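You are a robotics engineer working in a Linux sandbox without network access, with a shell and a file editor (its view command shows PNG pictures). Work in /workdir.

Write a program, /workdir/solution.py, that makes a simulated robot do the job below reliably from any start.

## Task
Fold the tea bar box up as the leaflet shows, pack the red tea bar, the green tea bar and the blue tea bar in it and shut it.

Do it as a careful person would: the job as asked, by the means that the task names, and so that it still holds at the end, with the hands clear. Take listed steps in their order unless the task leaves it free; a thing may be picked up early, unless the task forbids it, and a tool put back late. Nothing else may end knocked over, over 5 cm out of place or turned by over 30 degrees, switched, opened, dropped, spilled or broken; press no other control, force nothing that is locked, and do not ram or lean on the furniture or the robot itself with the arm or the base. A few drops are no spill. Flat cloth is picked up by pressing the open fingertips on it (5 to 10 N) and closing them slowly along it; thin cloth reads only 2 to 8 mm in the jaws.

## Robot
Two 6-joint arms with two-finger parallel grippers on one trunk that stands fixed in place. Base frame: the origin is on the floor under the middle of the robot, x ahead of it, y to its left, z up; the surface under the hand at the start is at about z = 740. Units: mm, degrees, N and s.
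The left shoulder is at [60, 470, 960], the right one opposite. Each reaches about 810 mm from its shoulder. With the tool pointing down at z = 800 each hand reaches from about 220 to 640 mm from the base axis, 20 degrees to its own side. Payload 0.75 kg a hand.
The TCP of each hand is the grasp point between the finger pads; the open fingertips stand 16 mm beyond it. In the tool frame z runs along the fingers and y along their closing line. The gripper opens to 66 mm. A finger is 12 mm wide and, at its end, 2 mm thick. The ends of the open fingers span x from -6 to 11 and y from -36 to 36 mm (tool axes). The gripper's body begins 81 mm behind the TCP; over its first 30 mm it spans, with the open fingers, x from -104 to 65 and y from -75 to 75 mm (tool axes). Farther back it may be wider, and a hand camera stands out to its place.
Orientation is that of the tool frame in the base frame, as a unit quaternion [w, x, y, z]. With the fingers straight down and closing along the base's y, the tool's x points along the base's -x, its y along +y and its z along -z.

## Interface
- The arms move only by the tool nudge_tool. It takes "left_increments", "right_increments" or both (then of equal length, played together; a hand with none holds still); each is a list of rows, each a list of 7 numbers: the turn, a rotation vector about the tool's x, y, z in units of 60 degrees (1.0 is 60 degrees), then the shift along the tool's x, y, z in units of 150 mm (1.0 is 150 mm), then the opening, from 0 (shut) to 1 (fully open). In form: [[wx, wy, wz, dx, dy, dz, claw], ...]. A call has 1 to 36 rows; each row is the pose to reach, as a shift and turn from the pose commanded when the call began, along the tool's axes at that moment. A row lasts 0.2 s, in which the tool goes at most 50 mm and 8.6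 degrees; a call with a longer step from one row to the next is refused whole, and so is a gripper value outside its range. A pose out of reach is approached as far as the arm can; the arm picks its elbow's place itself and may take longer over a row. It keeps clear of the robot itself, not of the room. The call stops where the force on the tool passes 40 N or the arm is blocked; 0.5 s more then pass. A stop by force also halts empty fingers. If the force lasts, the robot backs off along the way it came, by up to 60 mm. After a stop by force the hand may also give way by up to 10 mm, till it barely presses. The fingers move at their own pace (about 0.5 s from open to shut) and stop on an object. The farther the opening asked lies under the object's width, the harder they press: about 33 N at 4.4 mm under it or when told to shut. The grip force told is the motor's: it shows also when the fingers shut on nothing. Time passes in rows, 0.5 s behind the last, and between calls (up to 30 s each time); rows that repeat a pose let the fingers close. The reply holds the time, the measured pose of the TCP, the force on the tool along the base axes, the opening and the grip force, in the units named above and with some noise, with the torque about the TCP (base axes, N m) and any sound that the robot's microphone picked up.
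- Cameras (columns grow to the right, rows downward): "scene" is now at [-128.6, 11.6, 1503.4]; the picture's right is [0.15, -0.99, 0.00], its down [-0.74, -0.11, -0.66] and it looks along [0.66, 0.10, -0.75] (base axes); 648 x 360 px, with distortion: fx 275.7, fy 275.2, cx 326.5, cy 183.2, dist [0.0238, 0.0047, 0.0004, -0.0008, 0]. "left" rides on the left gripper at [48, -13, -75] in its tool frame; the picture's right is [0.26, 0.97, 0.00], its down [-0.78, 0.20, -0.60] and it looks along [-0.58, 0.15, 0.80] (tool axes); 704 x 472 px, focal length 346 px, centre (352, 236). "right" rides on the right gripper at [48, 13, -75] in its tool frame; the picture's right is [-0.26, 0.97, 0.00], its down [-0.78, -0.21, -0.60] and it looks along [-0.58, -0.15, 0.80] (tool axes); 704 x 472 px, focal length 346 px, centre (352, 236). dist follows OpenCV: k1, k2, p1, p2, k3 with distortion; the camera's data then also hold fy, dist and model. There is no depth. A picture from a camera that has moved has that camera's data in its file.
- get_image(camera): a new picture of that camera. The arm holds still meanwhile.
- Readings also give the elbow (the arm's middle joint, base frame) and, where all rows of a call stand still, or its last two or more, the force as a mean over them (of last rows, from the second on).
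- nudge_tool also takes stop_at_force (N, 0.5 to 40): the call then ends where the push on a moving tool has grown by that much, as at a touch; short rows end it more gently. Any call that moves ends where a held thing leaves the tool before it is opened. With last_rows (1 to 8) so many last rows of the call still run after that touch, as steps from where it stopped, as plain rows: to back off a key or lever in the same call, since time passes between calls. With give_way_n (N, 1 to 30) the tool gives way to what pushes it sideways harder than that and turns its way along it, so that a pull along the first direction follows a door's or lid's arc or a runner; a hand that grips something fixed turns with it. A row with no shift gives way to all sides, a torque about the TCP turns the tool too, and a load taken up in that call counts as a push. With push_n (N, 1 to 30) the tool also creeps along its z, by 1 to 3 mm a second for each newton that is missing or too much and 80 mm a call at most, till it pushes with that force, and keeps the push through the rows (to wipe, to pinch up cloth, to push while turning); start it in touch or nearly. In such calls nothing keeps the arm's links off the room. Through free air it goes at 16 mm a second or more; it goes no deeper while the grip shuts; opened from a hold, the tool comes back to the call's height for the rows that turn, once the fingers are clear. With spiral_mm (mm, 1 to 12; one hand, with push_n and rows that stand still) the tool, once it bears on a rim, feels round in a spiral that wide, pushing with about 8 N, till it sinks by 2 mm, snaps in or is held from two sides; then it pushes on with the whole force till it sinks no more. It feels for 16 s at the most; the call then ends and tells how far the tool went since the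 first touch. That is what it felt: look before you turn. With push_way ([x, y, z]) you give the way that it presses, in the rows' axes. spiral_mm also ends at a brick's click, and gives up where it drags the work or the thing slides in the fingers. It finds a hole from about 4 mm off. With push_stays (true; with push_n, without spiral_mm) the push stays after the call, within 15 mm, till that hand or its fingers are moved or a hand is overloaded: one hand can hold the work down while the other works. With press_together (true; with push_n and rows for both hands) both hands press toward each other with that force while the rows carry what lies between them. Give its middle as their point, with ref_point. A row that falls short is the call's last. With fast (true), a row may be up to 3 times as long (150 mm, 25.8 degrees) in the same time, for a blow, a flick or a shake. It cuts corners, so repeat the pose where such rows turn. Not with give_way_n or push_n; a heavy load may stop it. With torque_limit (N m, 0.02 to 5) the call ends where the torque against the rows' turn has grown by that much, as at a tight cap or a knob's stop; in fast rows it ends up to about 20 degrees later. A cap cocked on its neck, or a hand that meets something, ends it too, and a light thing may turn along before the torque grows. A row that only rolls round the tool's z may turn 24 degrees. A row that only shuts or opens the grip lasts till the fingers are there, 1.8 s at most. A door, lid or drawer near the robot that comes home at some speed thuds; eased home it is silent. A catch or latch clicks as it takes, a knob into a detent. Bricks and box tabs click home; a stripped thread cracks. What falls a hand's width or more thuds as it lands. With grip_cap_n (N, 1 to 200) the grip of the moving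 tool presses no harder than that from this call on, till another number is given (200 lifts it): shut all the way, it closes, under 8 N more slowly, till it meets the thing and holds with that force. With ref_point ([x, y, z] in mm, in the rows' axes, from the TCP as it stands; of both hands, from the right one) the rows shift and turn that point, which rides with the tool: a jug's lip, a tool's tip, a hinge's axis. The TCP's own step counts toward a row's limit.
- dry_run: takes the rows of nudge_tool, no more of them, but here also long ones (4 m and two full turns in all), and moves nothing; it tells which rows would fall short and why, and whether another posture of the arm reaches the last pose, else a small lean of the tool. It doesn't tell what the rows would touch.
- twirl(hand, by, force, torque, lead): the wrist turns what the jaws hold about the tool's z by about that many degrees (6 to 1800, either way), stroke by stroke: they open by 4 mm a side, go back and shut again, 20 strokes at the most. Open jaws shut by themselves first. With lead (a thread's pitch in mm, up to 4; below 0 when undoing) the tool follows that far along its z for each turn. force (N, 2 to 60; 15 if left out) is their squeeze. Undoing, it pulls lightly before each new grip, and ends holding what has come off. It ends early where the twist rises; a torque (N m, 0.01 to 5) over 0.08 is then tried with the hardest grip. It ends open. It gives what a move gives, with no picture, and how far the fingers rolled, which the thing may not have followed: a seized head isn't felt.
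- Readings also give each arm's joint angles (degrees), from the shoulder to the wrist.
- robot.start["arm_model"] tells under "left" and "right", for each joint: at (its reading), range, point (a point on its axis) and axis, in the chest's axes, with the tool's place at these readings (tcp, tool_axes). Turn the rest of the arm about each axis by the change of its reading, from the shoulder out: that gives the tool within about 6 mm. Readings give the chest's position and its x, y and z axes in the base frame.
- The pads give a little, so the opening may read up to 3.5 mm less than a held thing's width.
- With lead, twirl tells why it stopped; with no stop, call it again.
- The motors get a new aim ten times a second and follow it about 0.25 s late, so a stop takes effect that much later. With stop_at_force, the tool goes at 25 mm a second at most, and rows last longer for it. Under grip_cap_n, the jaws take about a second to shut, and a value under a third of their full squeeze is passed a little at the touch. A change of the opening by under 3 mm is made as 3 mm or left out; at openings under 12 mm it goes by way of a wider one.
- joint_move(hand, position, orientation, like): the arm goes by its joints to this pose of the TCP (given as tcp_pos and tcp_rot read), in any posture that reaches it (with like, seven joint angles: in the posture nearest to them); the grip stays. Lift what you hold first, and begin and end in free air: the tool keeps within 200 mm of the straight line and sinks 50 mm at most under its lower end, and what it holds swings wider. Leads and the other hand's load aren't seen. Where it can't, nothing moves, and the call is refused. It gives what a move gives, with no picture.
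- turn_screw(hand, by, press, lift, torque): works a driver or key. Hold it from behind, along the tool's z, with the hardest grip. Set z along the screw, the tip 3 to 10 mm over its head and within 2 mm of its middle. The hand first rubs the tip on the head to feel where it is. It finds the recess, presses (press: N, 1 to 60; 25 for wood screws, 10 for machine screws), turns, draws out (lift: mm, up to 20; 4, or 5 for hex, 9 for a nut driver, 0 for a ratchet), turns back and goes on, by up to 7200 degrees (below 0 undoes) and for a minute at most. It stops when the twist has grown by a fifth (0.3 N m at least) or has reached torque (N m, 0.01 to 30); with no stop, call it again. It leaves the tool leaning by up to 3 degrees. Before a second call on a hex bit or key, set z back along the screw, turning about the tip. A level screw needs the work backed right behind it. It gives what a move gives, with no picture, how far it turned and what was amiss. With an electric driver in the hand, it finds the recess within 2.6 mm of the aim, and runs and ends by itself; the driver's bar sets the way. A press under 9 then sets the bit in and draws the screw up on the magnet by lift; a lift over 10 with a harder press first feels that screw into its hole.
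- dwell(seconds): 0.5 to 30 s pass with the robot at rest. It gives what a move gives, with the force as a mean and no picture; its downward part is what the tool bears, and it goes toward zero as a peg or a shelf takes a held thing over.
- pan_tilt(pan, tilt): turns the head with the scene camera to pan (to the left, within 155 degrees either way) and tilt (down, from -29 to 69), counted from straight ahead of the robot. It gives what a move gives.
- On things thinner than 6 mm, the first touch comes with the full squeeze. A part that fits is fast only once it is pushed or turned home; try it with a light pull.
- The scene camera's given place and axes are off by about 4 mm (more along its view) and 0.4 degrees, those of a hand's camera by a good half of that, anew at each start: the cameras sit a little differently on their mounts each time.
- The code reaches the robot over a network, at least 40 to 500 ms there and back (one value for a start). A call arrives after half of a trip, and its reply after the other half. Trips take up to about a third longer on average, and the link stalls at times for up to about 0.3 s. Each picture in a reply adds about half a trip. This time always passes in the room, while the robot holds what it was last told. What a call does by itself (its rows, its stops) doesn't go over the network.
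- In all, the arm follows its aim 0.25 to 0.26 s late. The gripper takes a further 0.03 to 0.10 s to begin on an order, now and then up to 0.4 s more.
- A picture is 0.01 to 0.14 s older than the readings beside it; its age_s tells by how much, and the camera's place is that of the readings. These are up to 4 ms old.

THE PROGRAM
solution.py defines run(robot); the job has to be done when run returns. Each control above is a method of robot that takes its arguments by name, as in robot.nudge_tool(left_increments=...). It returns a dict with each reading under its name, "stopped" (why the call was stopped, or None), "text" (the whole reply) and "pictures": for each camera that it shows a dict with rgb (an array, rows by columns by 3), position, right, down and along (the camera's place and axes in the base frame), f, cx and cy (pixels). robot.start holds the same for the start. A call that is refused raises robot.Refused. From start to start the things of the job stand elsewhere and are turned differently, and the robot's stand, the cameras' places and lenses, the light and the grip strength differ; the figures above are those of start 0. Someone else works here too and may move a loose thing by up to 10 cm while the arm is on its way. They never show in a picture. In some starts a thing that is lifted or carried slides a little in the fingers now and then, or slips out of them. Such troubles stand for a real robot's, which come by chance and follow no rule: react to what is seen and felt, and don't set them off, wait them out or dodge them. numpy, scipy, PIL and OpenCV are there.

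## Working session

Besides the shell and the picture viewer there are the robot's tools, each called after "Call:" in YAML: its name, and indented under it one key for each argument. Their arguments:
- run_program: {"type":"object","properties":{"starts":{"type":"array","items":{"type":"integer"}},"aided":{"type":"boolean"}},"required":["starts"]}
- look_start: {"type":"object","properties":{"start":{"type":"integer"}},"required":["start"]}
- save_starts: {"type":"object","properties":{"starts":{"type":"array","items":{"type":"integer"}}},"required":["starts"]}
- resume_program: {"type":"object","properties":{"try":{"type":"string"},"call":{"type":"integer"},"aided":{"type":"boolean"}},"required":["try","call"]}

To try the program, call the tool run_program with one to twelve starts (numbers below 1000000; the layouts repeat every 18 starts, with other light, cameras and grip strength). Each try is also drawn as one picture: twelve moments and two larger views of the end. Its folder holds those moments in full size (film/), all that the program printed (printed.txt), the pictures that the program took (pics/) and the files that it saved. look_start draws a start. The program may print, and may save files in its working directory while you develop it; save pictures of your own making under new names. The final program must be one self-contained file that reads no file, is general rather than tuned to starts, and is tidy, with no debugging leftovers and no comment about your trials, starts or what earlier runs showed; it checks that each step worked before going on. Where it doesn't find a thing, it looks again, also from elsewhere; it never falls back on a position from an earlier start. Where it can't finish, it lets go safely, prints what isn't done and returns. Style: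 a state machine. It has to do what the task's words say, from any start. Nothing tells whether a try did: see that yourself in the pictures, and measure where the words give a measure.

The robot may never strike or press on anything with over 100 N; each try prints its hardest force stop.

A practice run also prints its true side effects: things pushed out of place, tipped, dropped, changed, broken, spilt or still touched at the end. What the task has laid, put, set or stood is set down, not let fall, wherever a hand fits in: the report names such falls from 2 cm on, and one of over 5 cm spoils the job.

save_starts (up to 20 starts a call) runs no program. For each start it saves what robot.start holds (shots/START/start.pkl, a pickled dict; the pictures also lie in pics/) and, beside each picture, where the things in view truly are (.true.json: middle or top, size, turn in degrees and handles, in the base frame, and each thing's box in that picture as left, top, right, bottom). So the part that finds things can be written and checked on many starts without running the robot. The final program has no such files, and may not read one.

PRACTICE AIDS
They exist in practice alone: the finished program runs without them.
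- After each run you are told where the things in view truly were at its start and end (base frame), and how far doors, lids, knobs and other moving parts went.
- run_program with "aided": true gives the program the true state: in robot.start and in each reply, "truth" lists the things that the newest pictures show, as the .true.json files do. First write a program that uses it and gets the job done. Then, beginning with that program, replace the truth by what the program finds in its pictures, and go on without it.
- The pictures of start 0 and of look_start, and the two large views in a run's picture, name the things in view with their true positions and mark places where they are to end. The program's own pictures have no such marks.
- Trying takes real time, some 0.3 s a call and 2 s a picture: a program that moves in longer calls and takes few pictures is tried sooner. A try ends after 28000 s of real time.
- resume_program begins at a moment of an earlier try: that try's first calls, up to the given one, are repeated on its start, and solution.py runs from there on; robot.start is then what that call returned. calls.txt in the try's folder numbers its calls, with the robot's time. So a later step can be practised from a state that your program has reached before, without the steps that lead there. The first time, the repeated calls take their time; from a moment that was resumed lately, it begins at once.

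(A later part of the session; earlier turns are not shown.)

View /workdir/runs/073_start217/film.png

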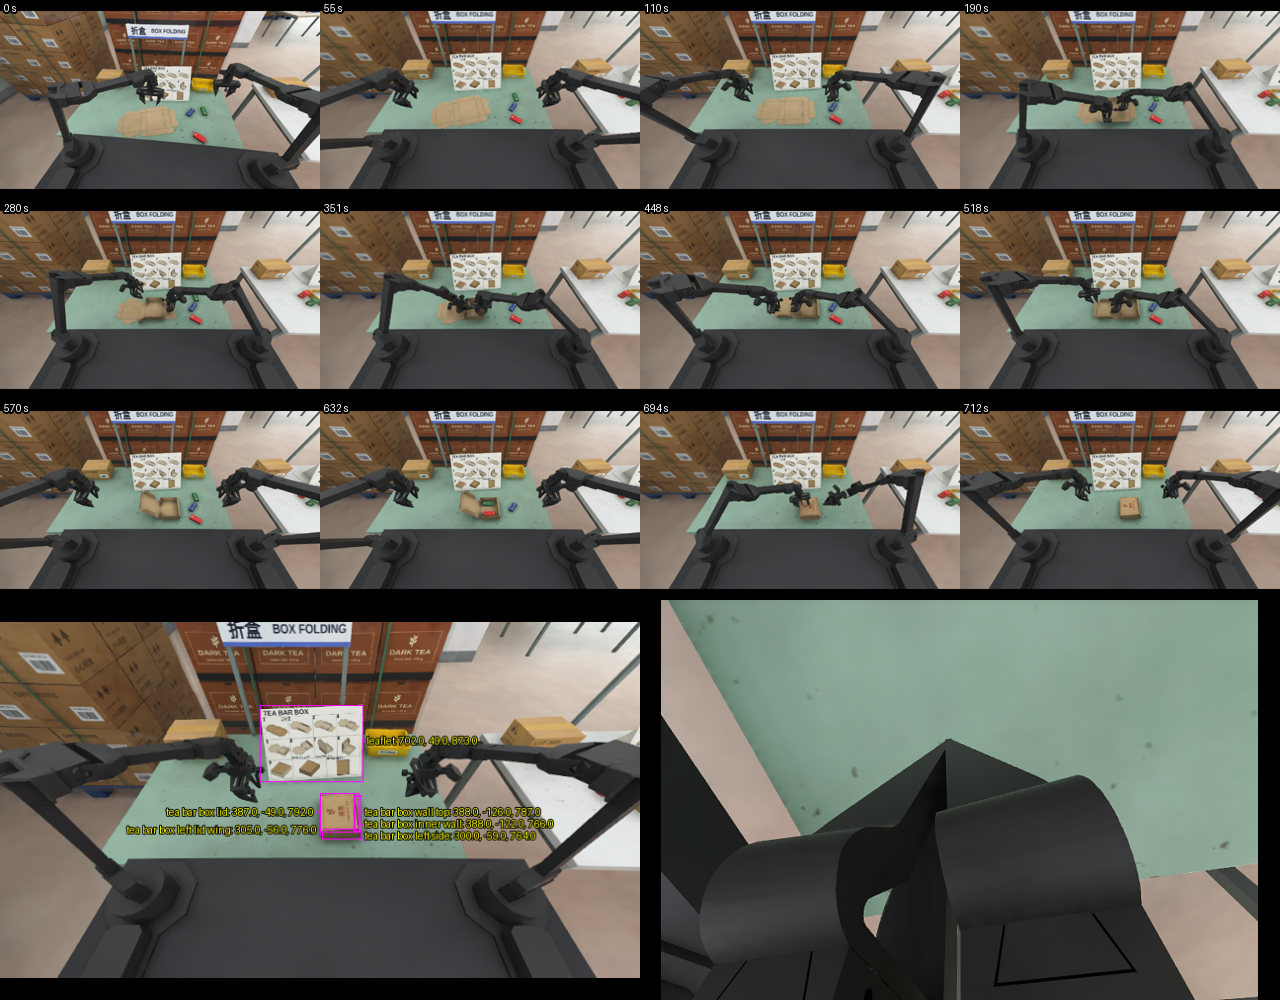

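```bash
cd /workdir; grep -B7 -A16 "slipped out" runs/073_start217/log.txt | grep -v -E "settle|park/travel" | cut -c1-210; for s in 216 218 225 227 229 230 231 233 217 220 222 226; do grep "SEE shut" runs/073_start$s/log.txt | tail -1 | sed -E 's/.*(err\[[^]]*\]).* (BW=[^ ]* L=[^ ]* F=[^ ]*).*/\1 \2/' ; grep "BAR" runs/073_start$s/log.txt | tail -3 | sed -E 's/.*in box//' | tr '\n' ' '; echo; done; cat src/b_things.py | sed -n 1,171p
```

```text
641 #362 pack/take R(17,-192,9) e(0,0,0) F(-1,-1,2) w38 | 
643 #363 pack/put_in R(17,-192,39) e(-1,0,0) F(-1,0,-2) w38 | bar(403,-243,779,144,0) 
644 #364 pack/put_in R(-2,-158,38) e(-2,0,-1) F(-1,-1,0) w38 | bar(384,-210,778,144,0) 
647 #365 pack/put_in R(-1,-157,37) e(-1,2,-1) F(-1,-1,0) w38 | bar(388,-207,777,91,0) 
  REC stopped in row 8 (right hand): the held thing left the tool; the commanded pose is now the measured one
650 #366 pack/put_in R(-1,1,67) e(0,0,0) F(0,0,0) w15 | bar(387,-99,781,91,48) STOP stopped in row 8 (right hand): the held thing left the tool; the commanded pose is now the
652 #367 pack/put_in R(-1,1,67) e(0,0,0) F(0,0,-1) w21 | 
!! The blue bar has slipped out of the jaws.
653 #368 pack/put_in/lift R(-1,0,87) e(0,-1,-3) F(0,0,-2) w21 | 
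656 #371 SEE pack [383.9 -51.3   1.3] err[-1.7  1.1  0.2] FW=92/89 WT=79/80 IW=100/99 BW=32/41 L=12/0 F=50/52 NS=88/89 NFE=89 NBE=93 NWg=90/90 FS=91/89 FFE=87 FBE=98/99 FWg=90/88
  BAR red (347,-50,95) in box (-37,2,0) err(8,3,4)
  BAR green (435,-44,87) in box (51,7,0) err(0,3,-4)
  BAR blue (410,-104,129) in box (25,-53,0) err(23,-5,38)
656 #371 STATE shut
656 #372 SEE shut/lid_angle [384.  -51.3   1.3] err[-1.6  1.1  0.2] FW=92/89 WT=79/80 IW=100/99 BW=39/41 L=3/0 F=53/52 NS=88/89 NFE=89 NBE=93 NWg=90/90 FS=91/89 FFE=88 FBE=98/99 FWg=90/88
662 #373 shut/tuck_lid/approach R(3,-76,31) e(1,-2,-1) F(-1,-1,1) w0 | 
669 #377 shut/tuck_lid/approach L(3,260,100) e(0,0,0) F(0,0,1) w0 | 
670 #378 shut/tuck_lid L(3,211,89) e(1,1,-1) F(-2,1,1) w0 | 
676 #379 shut/tuck_lid L(4,50,54) e(2,2,0) F(-1,1,3) w62 | BW=91 L=62 
677 #380 shut/tuck_lid/insist L(4,50,54) e(2,2,0) F(0,2,3) w62 | 
678 #381 shut/tuck_lid/insist L(4,49,53) e(2,2,-1) F(-1,3,2) w62 | L=64 
err[ 0.8 -0.3  0.5] BW=86/88 L=93/87 F=86/-6
 (-37,4,0) err(10,1,1)  (51,1,0) err(0,0,-2)  (-1,0,0) err(1,-1,9) 
719 #424 SEE shut/lid_angle [381.5 -52.3  -1.4] FW=91/89 WT=79/80 IW=100/98 BW=85/88 L=93/95 F=86/84 NS=86/90 NFE=87 NBE=94 NWg=90 FS=91/90 FFE=87 FBE=99 FWg=89/88
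 (-40,6,0) err(17,3,3)  (47,2,0) err(4,4,0)  (0,2,0) err(9,3,-3) 
695 #433 SEE shut/lid_angle [383.  -54.1  -0.1] FW=92/89 WT=79/89 IW=100/90 BW=87/88 L=94/95 F=86/84 NS=87/90 NFE=88 NBE=93 NWg=91 FS=91/90 FFE=86 FBE=93 FWg=96/92
 (-37,3,0) err(9,-2,3)  (48,4,0) err(-2,-4,-1)  (10,0,0) err(8,-4,-16) 
822 #424 SEE shut/lid_angle [385.4 -51.7   0. ] FW=92/89 WT=79/81 IW=100/98 BW=83/88 L=95/95 F=86/84 NS=83/91 NFE=87 NBE=93 NWg=90 FS=93/92 FFE=90 FBE=98 FWg=90/89
 (-34,6,0) err(11,3,1)  (49,8,0) err(-3,2,2)  (7,2,0) err(2,3,-2) 
790 #481 SEE shut/lid_angle [368.5 -47.   -1.9] FW=87/89 WT=79/88 IW=100/91 BW=87/88 L=90/95 F=86/84 NS=88/90 NFE=88 NBE=94 NWg=90 FS=90/90 FFE=87 FBE=93 FWg=90/88
 (-40,3,0) err(8,0,0)  (49,6,0) err(-3,1,0)  (8,1,0) err(5,-1,-10) 
err[-3.3 -1.7 -0.3] BW=47/50 L=56/54 F=42/-6
 (-36,0,0) err(9,-1,0)  (50,4,0) err(-5,-1,1)  (1,1,0) err(-1,-1,-8) 
848 #430 SEE shut/lid_angle [383.7 -56.1   1.3] FW=92/89 WT=79/82 IW=100/97 BW=87/87 L=93/95 F=86/84 NS=87/90 NFE=88 NBE=94 NWg=92 FS=93/90 FFE=89 FBE=92 FWg=93/92
 (-39,6,0) err(12,5,-1)  (46,8,0) err(-1,7,0)  (4,7,0) err(9,4,4) 
837 #507 SEE shut/lid_angle [384.6 -59.3   0. ] FW=91/90 WT=79/83 IW=100/98 BW=86/88 L=90/95 F=84/83 NS=83/90 NFE=88 NBE=94 NWg=92 FS=89/90 FFE=87 FBE=92 FWg=88/88
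 (-40,2,0) err(13,1,2)  (48,1,0) err(0,1,-1)  (5,0,0) err(6,0,1) 
711 #407 SEE shut/lid_angle [383.9 -53.    1.9] FW=92/89 WT=79/80 IW=100/99 BW=86/87 L=92/88 F=86/90 NS=88/89 NFE=89 NBE=93 NWg=90/90 FS=91/89 FFE=87 FBE=98 FWg=90/88
 (-37,2,0) err(8,3,4)  (51,7,0) err(0,3,-4)  (25,-53,0) err(23,-5,38) 
789 #439 SEE shut/lid_angle [396.3 -60.8   2. ] FW=87/89 WT=79/82 IW=100/97 BW=88/87 L=87/95 F=86/84 NS=86/90 NFE=89 NBE=93 NWg=92 FS=88/90 FFE=86 FBE=92 FWg=93/92
 (-37,0,0) err(16,-1,0)  (51,5,0) err(4,-1,1)  (9,0,0) err(10,-1,6) 
709 #401 SEE shut/lid_angle [383.3 -48.1   0.9] FW=86/90 WT=79/82 IW=100/98 BW=89/87 L=96/95 F=86/83 NS=89/90 NFE=88 NBE=93 NWg=91 FS=89/90 FFE=86 FBE=93 FWg=98/93
 (-38,5,0) err(12,2,1)  (52,5,0) err(3,4,2)  (4,-3,0) err(6,-2,-11) 
707 #409 SEE shut/lid_angle [388.4 -50.    2.4] FW=91/89 WT=79/80 IW=100/98 BW=87/87 L=90/95 F=86/84 NS=86/90 NFE=86 NBE=93 NWg=92 FS=91/90 FFE=89 FBE=92 FWg=92/90
 (-38,3,0) err(14,4,0)  (48,8,0) err(-1,4,0)  (4,5,0) err(4,2,6) 


# ------------------------------------------------------------------ things

Panel = namedtuple("Panel", "parent hinge outward outline")
Contour = namedtuple("Contour", "owner points along outward")
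CARD = 3.0
BAR = vec(85, 38, 18)


def mirrored(half):
    return half + [(-x, y) for x, y in half[::-1]]


def blank_panels():
    """The panels of the flat blank. x runs along the front wall, y from the front wall to the lid."""
    panels = {
        "base": Panel(None, None, None, mirrored([(86.5, -71.6), (86.5, 71.6)])),
        "front wall": Panel("base", (0, -71.6), -Y, mirrored([(87.5, -116.6), (87.5, -71.6)])),
        "wall top": Panel("front wall", (0, -116.6), -Y, mirrored([(83.5, -123.4), (83.5, -116.6)])),
        "inner wall": Panel("wall top", (0, -123.4), -Y, mirrored(
            [(30, -165.5), (32, -168.5), (62, -168.5), (64, -165.5), (80.5, -165.5), (83.5, -123.4)])),
        "back wall": Panel("base", (0, 71.6), Y, mirrored([(86.5, 71.6), (86.5, 116.6)])),
        "lid": Panel("back wall", (0, 116.6), Y, mirrored([(82, 116.6), (82, 249.2)])),
        "flap": Panel("lid", (0, 249.2), Y, mirrored([(77.5, 249.2), (65, 286)])),
    }
    for end, s in (("near", -1), ("far", 1)):
        for name, parent, hinge, outward, outline in (
                (" side", "base", (86.5, 0), s * X, [(86.5, -68.2), (131.5, -68.2), (131.5, 68.2), (86.5, 68.2)]),
                (" front ear", end + " side", (109, -68.2), -Y,
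                 [(89, -126), (120, -126), (130, -107), (130, -68.2), (89, -68.2)]),
                (" back ear", end + " side", (109, 68.2), Y,
                 [(89.6, 68.2), (130, 68.2), (130, 100), (120, 120.7), (89.6, 120.7)]),
                (" wing", "lid", (82, 183), s * X, [(82, 123.3), (89, 125), (96, 129.5), (103, 137), (111, 148),
                                                    (119, 163), (119, 229), (82, 243)])):
            outline = [(s * x, y) for x, y in outline][::s]
            panels[end + name] = Panel(parent, (s * hinge[0], hinge[1]), outward, outline)
    return panels


PANELS = blank_panels()


def spaced(a, b, gap=6.0):
    """Points along a line, clear of its ends."""
    length = np.linalg.norm(b - a)
    return np.linspace(a, b, int(length / gap) + 2)[1:-1]


class Slabs:
    """A thing made of flat slabs, each a counterclockwise outline with a thickness and a frame."""

    def __init__(self, outlines, thickness):
        self.outlines = [np.c_[outline, np.zeros(len(outline))] for outline in outlines]
        self.thickness = thickness
        rim = [(k, point, unit(b - a)) for k, outline in enumerate(self.outlines)
               for a, b in zip(outline, np.roll(outline, -1, 0)) for point in spaced(a, b)]
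        self.owner, self.points, self.along = map(np.array, zip(*rim))

    def contour(self, frames, eye):
        """The points of the slabs' edges that bound each slab as seen from the eye."""
        eyes = np.array([frame.inverse() @ eye for frame in frames])[self.owner]
        outward = np.cross(self.along, Z)
        facing = ((eyes - self.points) * outward).sum(1) > 0
        parts = []
        for seen, z, way in ((eyes[:, 2] > self.thickness, self.thickness, Z), (eyes[:, 2] < 0, 0, -Z)):
            edge = seen != facing
            parts.append((self.owner[edge], self.points[edge] + z * Z, self.along[edge], outward[edge] + way))
        return Contour(*map(np.concatenate, zip(*parts)))

    def polygons(self, frames):
        """Polygons that together cover the slabs from any side."""
        for frame, outline in zip(frames, self.outlines):
            low, high = frame @ outline, frame @ (outline + self.thickness * Z)
            yield low
            yield high
            yield from np.stack([low, high, np.roll(high, 1, 0), np.roll(low, 1, 0)], 1)


class Box:
    """Where the box lies and how far each crease is folded."""

    shape = Slabs([panel.outline for panel in PANELS.values()], CARD)
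    colour = "card"

    def __init__(self, place, angles=None):
        self.place = np.array(place, float)
        self.angles = dict(angles or dict.fromkeys(list(PANELS)[1:], 0.0))

    @property
    def pose(self):
        return lying(self.place)

    def panel_poses(self, angles=None):
        """For each panel, what takes points of the flat blank to where the panel has them."""
        poses = {"base": self.pose}
        for name, angle in {**self.angles, **(angles or {})}.items():
            panel = PANELS[name]
            poses[name] = poses[panel.parent]
            if angle:
                R, hinge = turn(vec(panel.outward[1], -panel.outward[0], 0) * angle), vec(*panel.hinge, CARD / 2)
                poses[name] = poses[name] @ Pose(hinge - R @ hinge, R)
        return poses

    def frames(self):
        return list(self.panel_poses().values())

    def profile(self, names, angles, y, depth=0.0):
        """Where a line of the blank lies, out from and above the first of a run of creases, at those angles."""
        point = self.panel_poses(dict(zip(names, angles)))[names[-1]] @ vec(0, y, depth)
        return (self.crease(names[0]).inverse() @ point)[[0, 2]]

    def crease(self, name, along=0.0):
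        """The frame of a crease: x out along the unfolded panel, y along the crease, z to the inner face."""
        panel = PANELS[name]
        R = np.array([panel.outward, np.cross(Z, panel.outward), Z]).T
        return self.panel_poses()[panel.parent] @ Pose(vec(*panel.hinge, 0) + R[:, 1] * along, R)


class Bar:
    """A tea bar that lies flat; x runs along it."""

    shape = Slabs([mirrored([(BAR[0] / 2, -BAR[1] / 2), (BAR[0] / 2, BAR[1] / 2)])], BAR[2])

    def __init__(self, colour, place, floor=TABLE_Z):
        self.colour, self.place, self.floor = colour, np.array(place, float), floor

    @property
    def pose(self):
        return lying(self.place, self.floor)

    @property
    def corners(self):
        return self.pose @ self.shape.outlines[0]

    def is_hemmed_by(self, other):
        """Whether another bar lies where the fingers have to come down to grip this one."""
        fingers = self.pose @ np.array([(x, y, 0) for x in (-12, 0, 12) for y in (-37, -25, 25, 37)], float)
        return (abs(other.pose.inverse() @ fingers)[:, :2] < BAR[:2] / 2).all(1).any()

    def frames(self):
        return [self.pose]


class Fingers:
    """The ends of a hand's fully open fingers, as its own camera sees them."""

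    colour = "dark"
    EDGES = (((7.95, 35.65, 16), (12.1, 44.05, -4), (1, 1, 0)),
             ((-1.75, 33, 16), (7.95, 33, 16), (0, -1, 1)),
             ((-1.75, 33, 16), (-8.9, 34.95, -4), (-1, -1, 0)))

    def __init__(self, view):
        self.view = view
        self.shape = self

    def frames(self):
        return [self.view.tool]

    @staticmethod
    def contour(frames, eye):
        edge = []
        for s in (1, -1):
            for a, b, outward in Fingers.EDGES:
                a, b, outward = np.array([a, b, outward]) * [1, s, 1]
                edge += [(0, point, unit(b - a), outward) for point in spaced(a, b, 2.0)]
        return Contour(*map(np.array, zip(*edge)))

    @staticmethod
    def polygons(frames):
        return []
```

```bash
cd /workdir; for s in 225 233 220; do echo "== $s"; grep -B9 -A1 "REC" runs/073_start$s/log.txt | grep -v -E "settle|park/travel" | head -12| cut -c1-200; done; for s in 216 218 225 227 229 230 231 233 217 220 222 226; do echo $s; grep "bend R" runs/073_start$s/log.txt | head -5 | sed -E 's/.*bend //' | cut -c1-110; done; sed -n 195,349p src/c_vision.py
```

```text
== 225
275 #168 front_wall/hold_for/press L(0,32,4) e(0,0,-1) F(3,-4,14) w0 | 
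276 #169 front_wall/hold_for/press L(0,32,4) e(0,0,-1) F(3,-5,23) w0 | 
276 #170 SEE front_wall/hold_for [382.7  68.   -2.5] err[-0.3 -2.6 -0.2] NS=80/80 NFE=84/85 NBE=93/92 FS=84/82 FFE=83/81 FBE=93/92
280 #171 lever/press/approach L(0,32,4) e(0,0,-1) F(3,-2,24) w0 R(-46,-162,8) e(-2,-2,-1) F(1,1,0) w30 | 
281 #172 raise_front/lever/press L(1,33,4) e(0,1,-1) F(3,-4,20) w0 R(-47,-164,3) e(-2,-4,-1) F(-4,-6,18) w30 | 
282 #173 raise_front/lever/press L(0,33,4) e(0,1,-2) F(2,-3,24) w0 R(-47,-164,3) e(-2,-4,-1) F(-3,-6,14) w30 | 
284 #174 roll_front/raise_front/lever L(0,33,4) e(0,1,-2) F(1,5,26) w0 R(-46,-152,4) e(-2,1,0) F(0,-12,3) w32 | 
287 #175 roll_front/raise_front/lever L(0,33,4) e(0,1,-1) F(3,1,24) w0 R(-46,-130,47) e(-1,-2,-2) F(-4,-13,9) w32 | WT=40 IW=18 
288 #176 roll_front/raise_front/lever L(0,33,4) e(0,1,-1) F(3,-2,24) w0 R(-45,-160,19) e(0,1,-1) F(1,1,1) w30 | WT=16 IW=4 
  REC stopped in row 7 (right hand): the held thing left the tool; the commanded pose is now the measured one
292 #178 raise_front/w_rec/recover L(-2,32,4) e(-2,0,-1) F(1,-7,21) w0 | box(381,69,741,-2,0) 
--
== 233
344 #202 roll_front/raise_front/lever L(2,33,4) e(1,2,-1) F(0,4,26) w0 R(-46,-134,44) e(-1,-6,-5) F(-3,-9,4) w31 | WT=35 IW=16 
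345 #203 roll_front/raise_front/lever L(2,33,4) e(1,2,-1) F(0,1,26) w0 R(-45,-160,20) e(-1,1,0) F(0,1,0) w30 | WT=14 IW=2 
347 #204 front_wall/roll_front/raise_front R(-44,-176,3) e(1,-2,0) F(-1,-1,2) w0 | 
351 #205 front_wall/roll_front/raise_front R(-41,-85,54) e(3,-4,1) F(-1,-3,3) w66 | FW=84 WT=30 IW=9 NFE=88 
351 #207 SEE front_wall/roll_front/raise_front [380.5  63.3   1.5] err[0.1 0.7 0.4] FW=86/84 WT=24/29 IW=11/9 NS=82/80 NFE=83/88 NBE=94/92 FS=83/83 FFE=93 FBE=92/92
354 #208 front_wall/roll_front/bend R(-41,-69,44) e(4,-5,-1) F(0,-4,4) w66 | FW=92 WT=44 IW=13 NFE=102 
355 #209 front_wall/roll_front/bend R(-40,-58,43) e(5,-4,0) F(-1,-4,4) w52 | WT=52 NFE=105 
358 #210 front_wall/roll_front/bend R(-42,-68,51) e(3,-1,3) F(1,0,3) w20 | FW=89 WT=34 IW=5 NFE=93 
360 #212 front_wall/roll_front/bend R(-41,-67,43) e(3,-1,8) F(-4,-7,26) w26 | FW=92 WT=53 IW=9 NFE=100 
  REC stopped in row 4 (right hand): the force on the tool passed its limit at 48 N (the readings are from after the stop); the commanded pose is now the me
362 #214 front_wall/roll_front/bend R(-40,-66,47) e(0,0,0) F(-1,0,3) w29 | WT=42 IW=6 NS=82 NFE=104 box(381,65,741,1,0) STOP stopped in row 4 (right hand): the force on the tool passed its limit at 48
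--
== 220
116 #68 slide_box/aside/travel L(-1,288,155) e(-1,1,1) F(1,-1,0) w60 | 
116 #69 SEE sides/hold_for/place_for [384.1  63.   -0.2] err[ 2.1  0.7 -0.2]
120 #70 hold_for/press/approach R(-16,-20,10) e(0,0,0) F(-1,-2,2) w66 | 
122 #71 sides/hold_for/press R(-16,-21,4) e(0,0,-1) F(1,4,18) w66 | 
123 #72 sides/hold_for/press R(-16,-21,4) e(0,0,-1) F(1,2,24) w66 | 
123 #73 SEE sides/hold_for [384.8  62.9  -0.2] err[2.6 0.5 0. ]
127 #74 lever/press/approach L(104,35,9) e(-1,-2,0) F(0,0,1) w66 R(-16,-20,3) e(0,-1,-1) F(0,1,26) w66 | 
129 #75 fold_up/lever/press L(104,35,3) e(-1,-1,0) F(-2,1,12) w66 R(-16,-21,3) e(0,-1,-1) F(1,1,24) w66 | 
131 #76 sides/fold_up/lever L(99,35,4) e(0,-2,0) F(11,2,10) w66 R(-16,-20,4) e(0,0,-1) F(-5,1,25) w66 | 
  REC stopped in row 8 (right hand): the force on the tool passed its limit at 40 N (the readings are from after the stop); the commanded pose is now the me
133 #77 sides/fold_up/lever L(87,41,23) e(0,0,0) F(-3,4,1) w66 R(-19,-20,4) e(0,0,0) F(0,-2,2) w66 | FS=2 box(375,64,742,3,0) STOP stopped in row 8 (right hand): the force on the tool passed its limit
--
216
R(-44,-63,46) e(0,-2,1) F(1,-2,5) w66 | FW=91 WT=34 IW=28 NFE=96 
R(-44,-53,43) e(1,-1,0) F(0,-3,3) w52 | FW=93 WT=42 NFE=108 
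R(-46,-63,50) e(-2,2,2) F(0,0,6) w21 | FW=91 WT=34 IW=19 NFE=95 
R(-46,-62,41) e(-2,2,5) F(-1,-2,24) w30 | WT=50 IW=30 NFE=101 
R(-49,-53,19) e(-5,-1,-3) F(-1,-3,3) w37 | FW=88 WT=97 IW=37 NS=90 NFE=90 FS=90 
218
R(-41,-66,45) e(3,-3,0) F(-1,-4,3) w66 | FW=92 WT=47 IW=12 NFE=101 
R(-40,-56,44) e(4,-3,1) F(0,-3,4) w52 | WT=55 NFE=108 
R(-42,-64,52) e(2,3,3) F(1,-1,5) w21 | FW=90 WT=40 IW=6 NFE=93 
R(-41,-65,36) e(3,-1,1) F(1,2,19) w24 | FW=84 WT=94 IW=13 NS=90 NFE=90 FS=90 
R(-44,-53,20) e(0,1,-1) F(0,-1,4) w38 | FW=88 WT=97 IW=35 
225
R(-42,-66,41) e(2,-5,-4) F(-1,-3,5) w64 | FW=92 WT=49 IW=14 FS=81 
R(-41,-57,40) e(3,-5,-4) F(0,-5,6) w53 | WT=53 IW=18 
R(-43,-67,47) e(1,-1,-1) F(0,0,6) w20 | FW=89 WT=45 IW=9 NS=82 FS=83 
R(-44,-66,32) e(0,-3,-3) F(3,4,18) w28 | FW=87 WT=95 IW=16 NS=91 NFE=92 FS=90 
R(-47,-55,16) e(-3,-2,-6) F(-1,-2,4) w38 | WT=97 IW=41 
227
R(-41,-69,44) e(4,-5,-1) F(0,-3,5) w66 | FW=91 WT=46 IW=13 FS=86 
R(-41,-59,41) e(3,-5,-2) F(1,-2,5) w52 | WT=58 
R(-44,-67,52) e(1,1,4) F(0,0,4) w20 | FW=88 WT=41 IW=6 
R(-44,-67,35) e(1,-1,0) F(1,-1,18) w26 | WT=96 IW=9 NS=91 NFE=92 FS=90 
R(-45,-55,22) e(0,0,0) F(-2,-2,5) w38 | FW=89 WT=98 IW=33 
229
R(-41,-66,46) e(4,-4,1) F(-2,-4,5) w66 | FW=92 WT=38 IW=22 NFE=100 
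R(-40,-55,44) e(5,-3,1) F(-1,-3,4) w53 | WT=46 NFE=107 
R(-40,-65,51) e(5,1,3) F(1,1,4) w20 | WT=32 IW=13 NFE=94 FS=82 
R(-41,-67,32) e(4,-3,-3) F(3,2,15) w28 | FW=86 WT=94 IW=20 NS=90 NFE=90 FS=90 
R(-45,-52,22) e(-1,1,0) F(-1,-1,4) w38 | FW=88 WT=98 IW=31 
230
R(-40,-68,45) e(5,-5,0) F(-1,-3,5) w66 | FW=91 WT=45 IW=13 NFE=96 
R(-40,-57,42) e(5,-4,-1) F(-1,-5,3) w53 | WT=55 NFE=105 
R(-41,-66,50) e(3,0,2) F(1,0,4) w21 | FW=88 WT=41 IW=7 NFE=92 
R(-41,-67,35) e(3,-3,-1) F(2,-2,18) w26 | FW=84 WT=95 IW=11 NS=90 NFE=89 FS=90 
R(-44,-54,22) e(1,-1,0) F(-1,-1,4) w38 | FW=90 WT=98 IW=32 NFE=91 FS=92 
231
R(-44,-67,42) e(1,-4,-3) F(-1,-2,5) w66 | FW=91 WT=46 IW=19 NFE=94 
R(-44,-58,40) e(1,-4,-3) F(-1,-3,5) w52 | WT=56 NFE=97 
R(-46,-66,48) e(0,1,0) F(1,1,6) w21 | FW=88 WT=49 IW=12 NFE=91 
R(-46,-65,33) e(-1,0,-3) F(4,5,15) w27 | WT=97 IW=19 NS=90 FS=90 box(381,65,741,0,0) 
R(-50,-55,18) e(-5,-1,-4) F(-1,-2,3) w38 | IW=38 
233
R(-41,-69,44) e(4,-5,-1) F(0,-4,4) w66 | FW=92 WT=44 IW=13 NFE=102 
R(-40,-58,43) e(5,-4,0) F(-1,-4,4) w52 | WT=52 NFE=105 
R(-42,-68,51) e(3,-1,3) F(1,0,3) w20 | FW=89 WT=34 IW=5 NFE=93 
R(-41,-67,43) e(3,-1,8) F(-4,-7,26) w26 | FW=92 WT=53 IW=9 NFE=100 
R(-40,-66,47) e(0,0,0) F(-1,0,3) w29 | WT=42 IW=6 NS=82 NFE=104 box(381,65,741,1,0) STOP stopped in row 4 (rig
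217
R(-38,-65,47) e(7,-2,2) F(0,-2,5) w66 | FW=91 WT=45 NFE=95 
R(-38,-55,44) e(7,-3,0) F(0,-3,4) w53 | WT=54 NFE=100 
R(-41,-65,50) e(3,1,2) F(1,0,3) w21 | WT=38 IW=6 NFE=94 
R(-42,-66,33) e(3,-2,-2) F(2,2,17) w23 | FW=86 WT=95 IW=18 NS=90 NFE=89 FS=90 
R(-42,-53,23) e(2,0,1) F(-2,-1,5) w36 | FW=88 WT=98 IW=32 
220
R(-43,-67,45) e(1,-2,0) F(0,-2,6) w64 | FW=91 WT=45 IW=14 NFE=96 
R(-43,-57,41) e(2,-3,-2) F(-2,-4,4) w52 | WT=56 NFE=104 
R(-46,-66,49) e(-2,2,1) F(0,1,5) w20 | FW=88 WT=46 IW=8 NFE=92 
R(-46,-66,34) e(-1,0,-1) F(1,0,19) w26 | FW=86 WT=95 IW=14 NS=90 NFE=91 FS=90 box(377,68,741,1,0) 
R(-49,-54,21) e(-5,1,-1) F(-1,-1,4) w38 | FW=88 WT=98 IW=33 
222
R(-41,-68,43) e(3,-5,-2) F(-2,-4,5) w66 | FW=92 WT=47 IW=12 FS=82 
R(-39,-56,44) e(5,-3,0) F(0,-2,3) w52 | WT=54 
R(-40,-65,52) e(4,2,4) F(-1,-1,4) w20 | FW=91 WT=36 IW=6 
R(-41,-67,33) e(4,-2,-2) F(2,2,16) w29 | FW=86 WT=95 IW=11 NS=90 NFE=90 FS=90 
R(-45,-53,20) e(-1,1,-2) F(-2,0,3) w38 | FW=88 WT=98 IW=33 
226
R(-39,-68,45) e(5,-5,0) F(0,-4,5) w66 | FW=91 WT=44 IW=14 NFE=97 
R(-39,-58,43) e(5,-4,-1) F(-1,-4,4) w52 | WT=54 NFE=104 
R(-43,-66,50) e(1,1,2) F(0,-1,4) w20 | FW=89 WT=44 IW=8 NFE=93 
R(-43,-66,35) e(1,-1,0) F(2,2,18) w26 | FW=86 WT=95 IW=13 NS=90 NFE=91 FS=90 
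R(-45,-54,22) e(0,1,0) F(1,1,5) w38 | WT=98 IW=31 


def search(view, thing, yaws, loyalty=0.0, within=np.inf):
    """Moves a thing to where on the table it best fits a view, with a bonus for staying; returns how well it fits."""
    inside, around, _ = view.contrast(thing.colour)
    half = int(1.5 * abs(thing.shape.points).max() / PLAN_STEP) + 8
    evidence = cv2.copyMakeBorder(view.plan(np.dstack([inside, around])), *[half] * 4, cv2.BORDER_CONSTANT)
    old = thing.place.copy()
    shift = np.linalg.norm(PLAN[..., :2] - old[:2], axis=2)
    best = 0, old
    for thing.place[2] in yaws:
        cover = painted((2 * half + 1,) * 2, [((polygon - thing.place[:2]) / PLAN_STEP + half)[:, ::-1]
                                              for polygon in view.shadow(thing)]).astype(np.float32)
        pattern = np.dstack([2 * cover - cv2.dilate(cover, np.ones((9, 9))), -cover]) / cover.sum()
        scores = cv2.matchTemplate(evidence, pattern, cv2.TM_CCORR) * (shift < within)
        scores += loyalty * (shift < 7) * (abs(thing.place[2] - old[2]) < 5)
        _, score, _, (j, i) = cv2.minMaxLoc(scores)
        if score > best[0]:
            best = score, (PLAN_X[i], PLAN_Y[j], thing.place[2])
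    thing.place[:] = best[1]
    return best[0]


def search_folds(views, box, choices):
    """Takes the one of the choices of angles with which the box covers the most card and the least table."""
    expected = dict(box.angles)
    evidence = [(view.masks["card"].astype(float) - view.masks["table"])
                * (np.linalg.norm(view.pose.p - box.pose.p) / view.focal[0]) ** 2 for view in views]

    def score(angles):
        box.angles.update(angles)
        return sum(e[view.cover(box) > 0].sum() for view, e in zip(views, evidence)) \
            - 3 * sum(abs(angle - expected[name]) for name, angle in angles.items())

    box.angles.update(max(choices, key=score))


def free_spot(view, bar, shoulder):
    """The cost of sliding a bar clear of the box's work place to where it can be taken, and that place."""
    def cells(points):
        return ((points[..., :2] - PLAN[0, 0, :2]) / PLAN_STEP)[..., ::-1]

    own = cv2.dilate(painted(PLAN.shape[:2], map(cells, view.shadow(bar))), np.ones((5, 5)))
    blocked = cv2.morphologyEx(((view.plan(view.masks["table"]) < 0.5) & (own == 0)).astype(np.float32),
                               cv2.MORPH_OPEN, np.ones((3, 3)))
    corners = (bar.corners - bar.pose.p)[:, :2]
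    foot = painted((45, 45), [corners[:, ::-1] / PLAN_STEP + 22]).astype(np.float32)
    touching, crowding = (cv2.filter2D(blocked, -1, cv2.dilate(foot, np.ones((k, k)))) for k in (3, 15))
    goals = PLAN[::2, ::2, :2].reshape(-1, 2)
    goals = goals[(goals[:, 0] > 290) & (goals[:, 1] + corners[:, 1].max() < CLEAR_Y - 18)
                  & (abs(np.linalg.norm(goals - shoulder[:2], axis=1) - 430) < 115)]
    ways = cells(np.linspace(bar.place[:2], goals, 20))
    length = np.linalg.norm(goals - bar.place[:2], axis=1)
    cost = length * (1 + 0.5 * sample(touching, ways).mean(0)) + 6 * sample(crowding, ways[-1:])[0]
    return cost.min() - length[cost.argmin()], vec(*goals[cost.argmin()], bar.place[2])


class Eyes:
    """Takes the pictures and keeps what they have shown."""

    def __init__(self, robot, arms):
        self.robot = robot
        self.cameras = {name: Camera(robot.start["pictures"][name], arms.get(name)) for name in ("scene", *HANDS)}
        self.flat_sightings = []

    def look(self, name):
        return View(self.cameras[name], self.robot.get_image(camera=name)["pictures"][name])

    def scene_views(self):
        """Views of the table with the head straight on and then, as long as more are asked for, turned aside."""
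        yield self.look("scene")
        for pan in (25, -25):
            self.robot.pan_tilt(pan=pan, tilt=HEAD_TILT)
            view = self.look("scene")
            self.robot.pan_tilt(pan=0, tilt=HEAD_TILT)
            yield view

    def find_blank(self):
        """The flat blank, and the view that shows it."""
        for view in self.scene_views():
            box = Box([400, 50, 0])
            if search(view, box, range(-90, 91, 4)) > 0.3:
                adjust([(view, box)], place_unknowns(box), (12, 6, 4))
                return box, view
        raise Trouble("the flat box is not to be seen")

    def calibrate(self, box, views):
        """Fits the arms' and the cameras' errors to these and all earlier views of the flat blank."""
        blank = Box(box.place)
        self.flat_sightings += [(view, blank) for view in views]
        fingers = [(view, Fingers(view)) for view in views if view.camera.arm]
        known = {name: camera.unknowns() for name, camera in self.cameras.items()}
        places = [u for b in {b: 0 for _, b in self.flat_sightings} for u in place_unknowns(b)]
        adjust(fingers, [u for hand in HANDS for u in known[hand][3:6]], (7, 3))
        if len(self.flat_sightings) == len(views):
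            joints = [u for hand in HANDS for u in known[hand][6:]]
            adjust(self.flat_sightings, places + known["scene"] + joints, (45, 32, 22, 14, 9))
        adjust(self.flat_sightings + fingers, places + sum(known.values(), []), (6, 4, 3, 2))
        box.place[:] = blank.place
        for hand in HANDS:
            off = misses([view.trace(blank, 5) for view in views if view.camera is self.cameras[hand]])
            if (abs(off) < 1.5).sum() < max(60, 0.7 * len(off)):
                self.flat_sightings.clear()
                raise Trouble(f"the {hand} hand's pictures do not fit the flat box")

    def inspect(self, box, folds=(), hands=(), shapes=()):
        """Brings the box's place up to date, and its folds, of which those named may be far from what is expected:
        each by itself, or together as one of the given shapes."""
        views = [self.look(name) for name in ("scene", *hands)]
        expected, old = dict(box.angles), box.place.copy()
        searches = [[dict(zip(folds, shape)) for shape in shapes]] if len(shapes) else \
            [[{name: angle} for angle in np.arange(expected[name] % 5 - 55, 125, 5)] for name in folds]
        for choices in searches:
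            search_folds(views, box, choices)
        if search(views[0], box, old[2] + np.arange(-30, 31, 3), loyalty=0.04, within=190) < 0.2:
            box.place[:] = old
            raise Trouble("the box is not to be seen")
        if np.linalg.norm(box.place[:2] - old[:2]) < 7 and abs(box.place[2] - old[2]) < 5:
            box.place[:] = old
        else:
            box.angles.update(expected)
            for choices in searches:
                search_folds(views, box, choices)
        angles = [Unknown(box.angles, name, angle, 10 if name in folds else 3)
                  for name, angle in box.angles.items() if angle or name in folds]
        adjust([(view, box) for view in views], place_unknowns(box, 8) + angles, (9, 6, 4, 3))
        return views

    def find_bar(self, colour, views):
        """The bar of that colour as the first of the views that shows it has it, or None."""
        for view in views:
            bar = Bar(colour, [420, -200, 0])
            if search(view, bar, range(0, 180, 15)) > 0.1 and search(view, bar, range(0, 180, 6)) > 0.27:
                adjust([(view, bar)], place_unknowns(bar), (12, 6, 4))
                return bar
        return None

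    def confirm(self, bar, hand):
        """Brings a bar's place up to date from close by; returns whether it still lies about where it was seen.
        Glare on the wrapper can hide an end, so the place may change but little along the bar."""
        view, old = self.look(hand), bar.place.copy()
        if search(view, bar, old[2] + np.arange(-20, 21, 5), within=30) < 0.3:
            bar.place[:] = old
            return False
        along = heading(bar.place[2])
        shift = (bar.place - old)[:2] @ along
        bar.place[:2] -= along * (shift - np.clip(shift, -4, 4))
        return adjust([(view, bar)], place_unknowns(bar, 10), (6, 4, 3)) > 12


def clutter_in(view):
    """The plan of what stands on the far part of the table besides the box and the bars."""
    other = ~np.any(list(view.masks.values()), 0)
    return cv2.morphologyEx((view.plan(other) > 0.5).astype(np.uint8), cv2.MORPH_OPEN, np.ones((5, 5))) \
        * (PLAN[..., 0] > 400)
```

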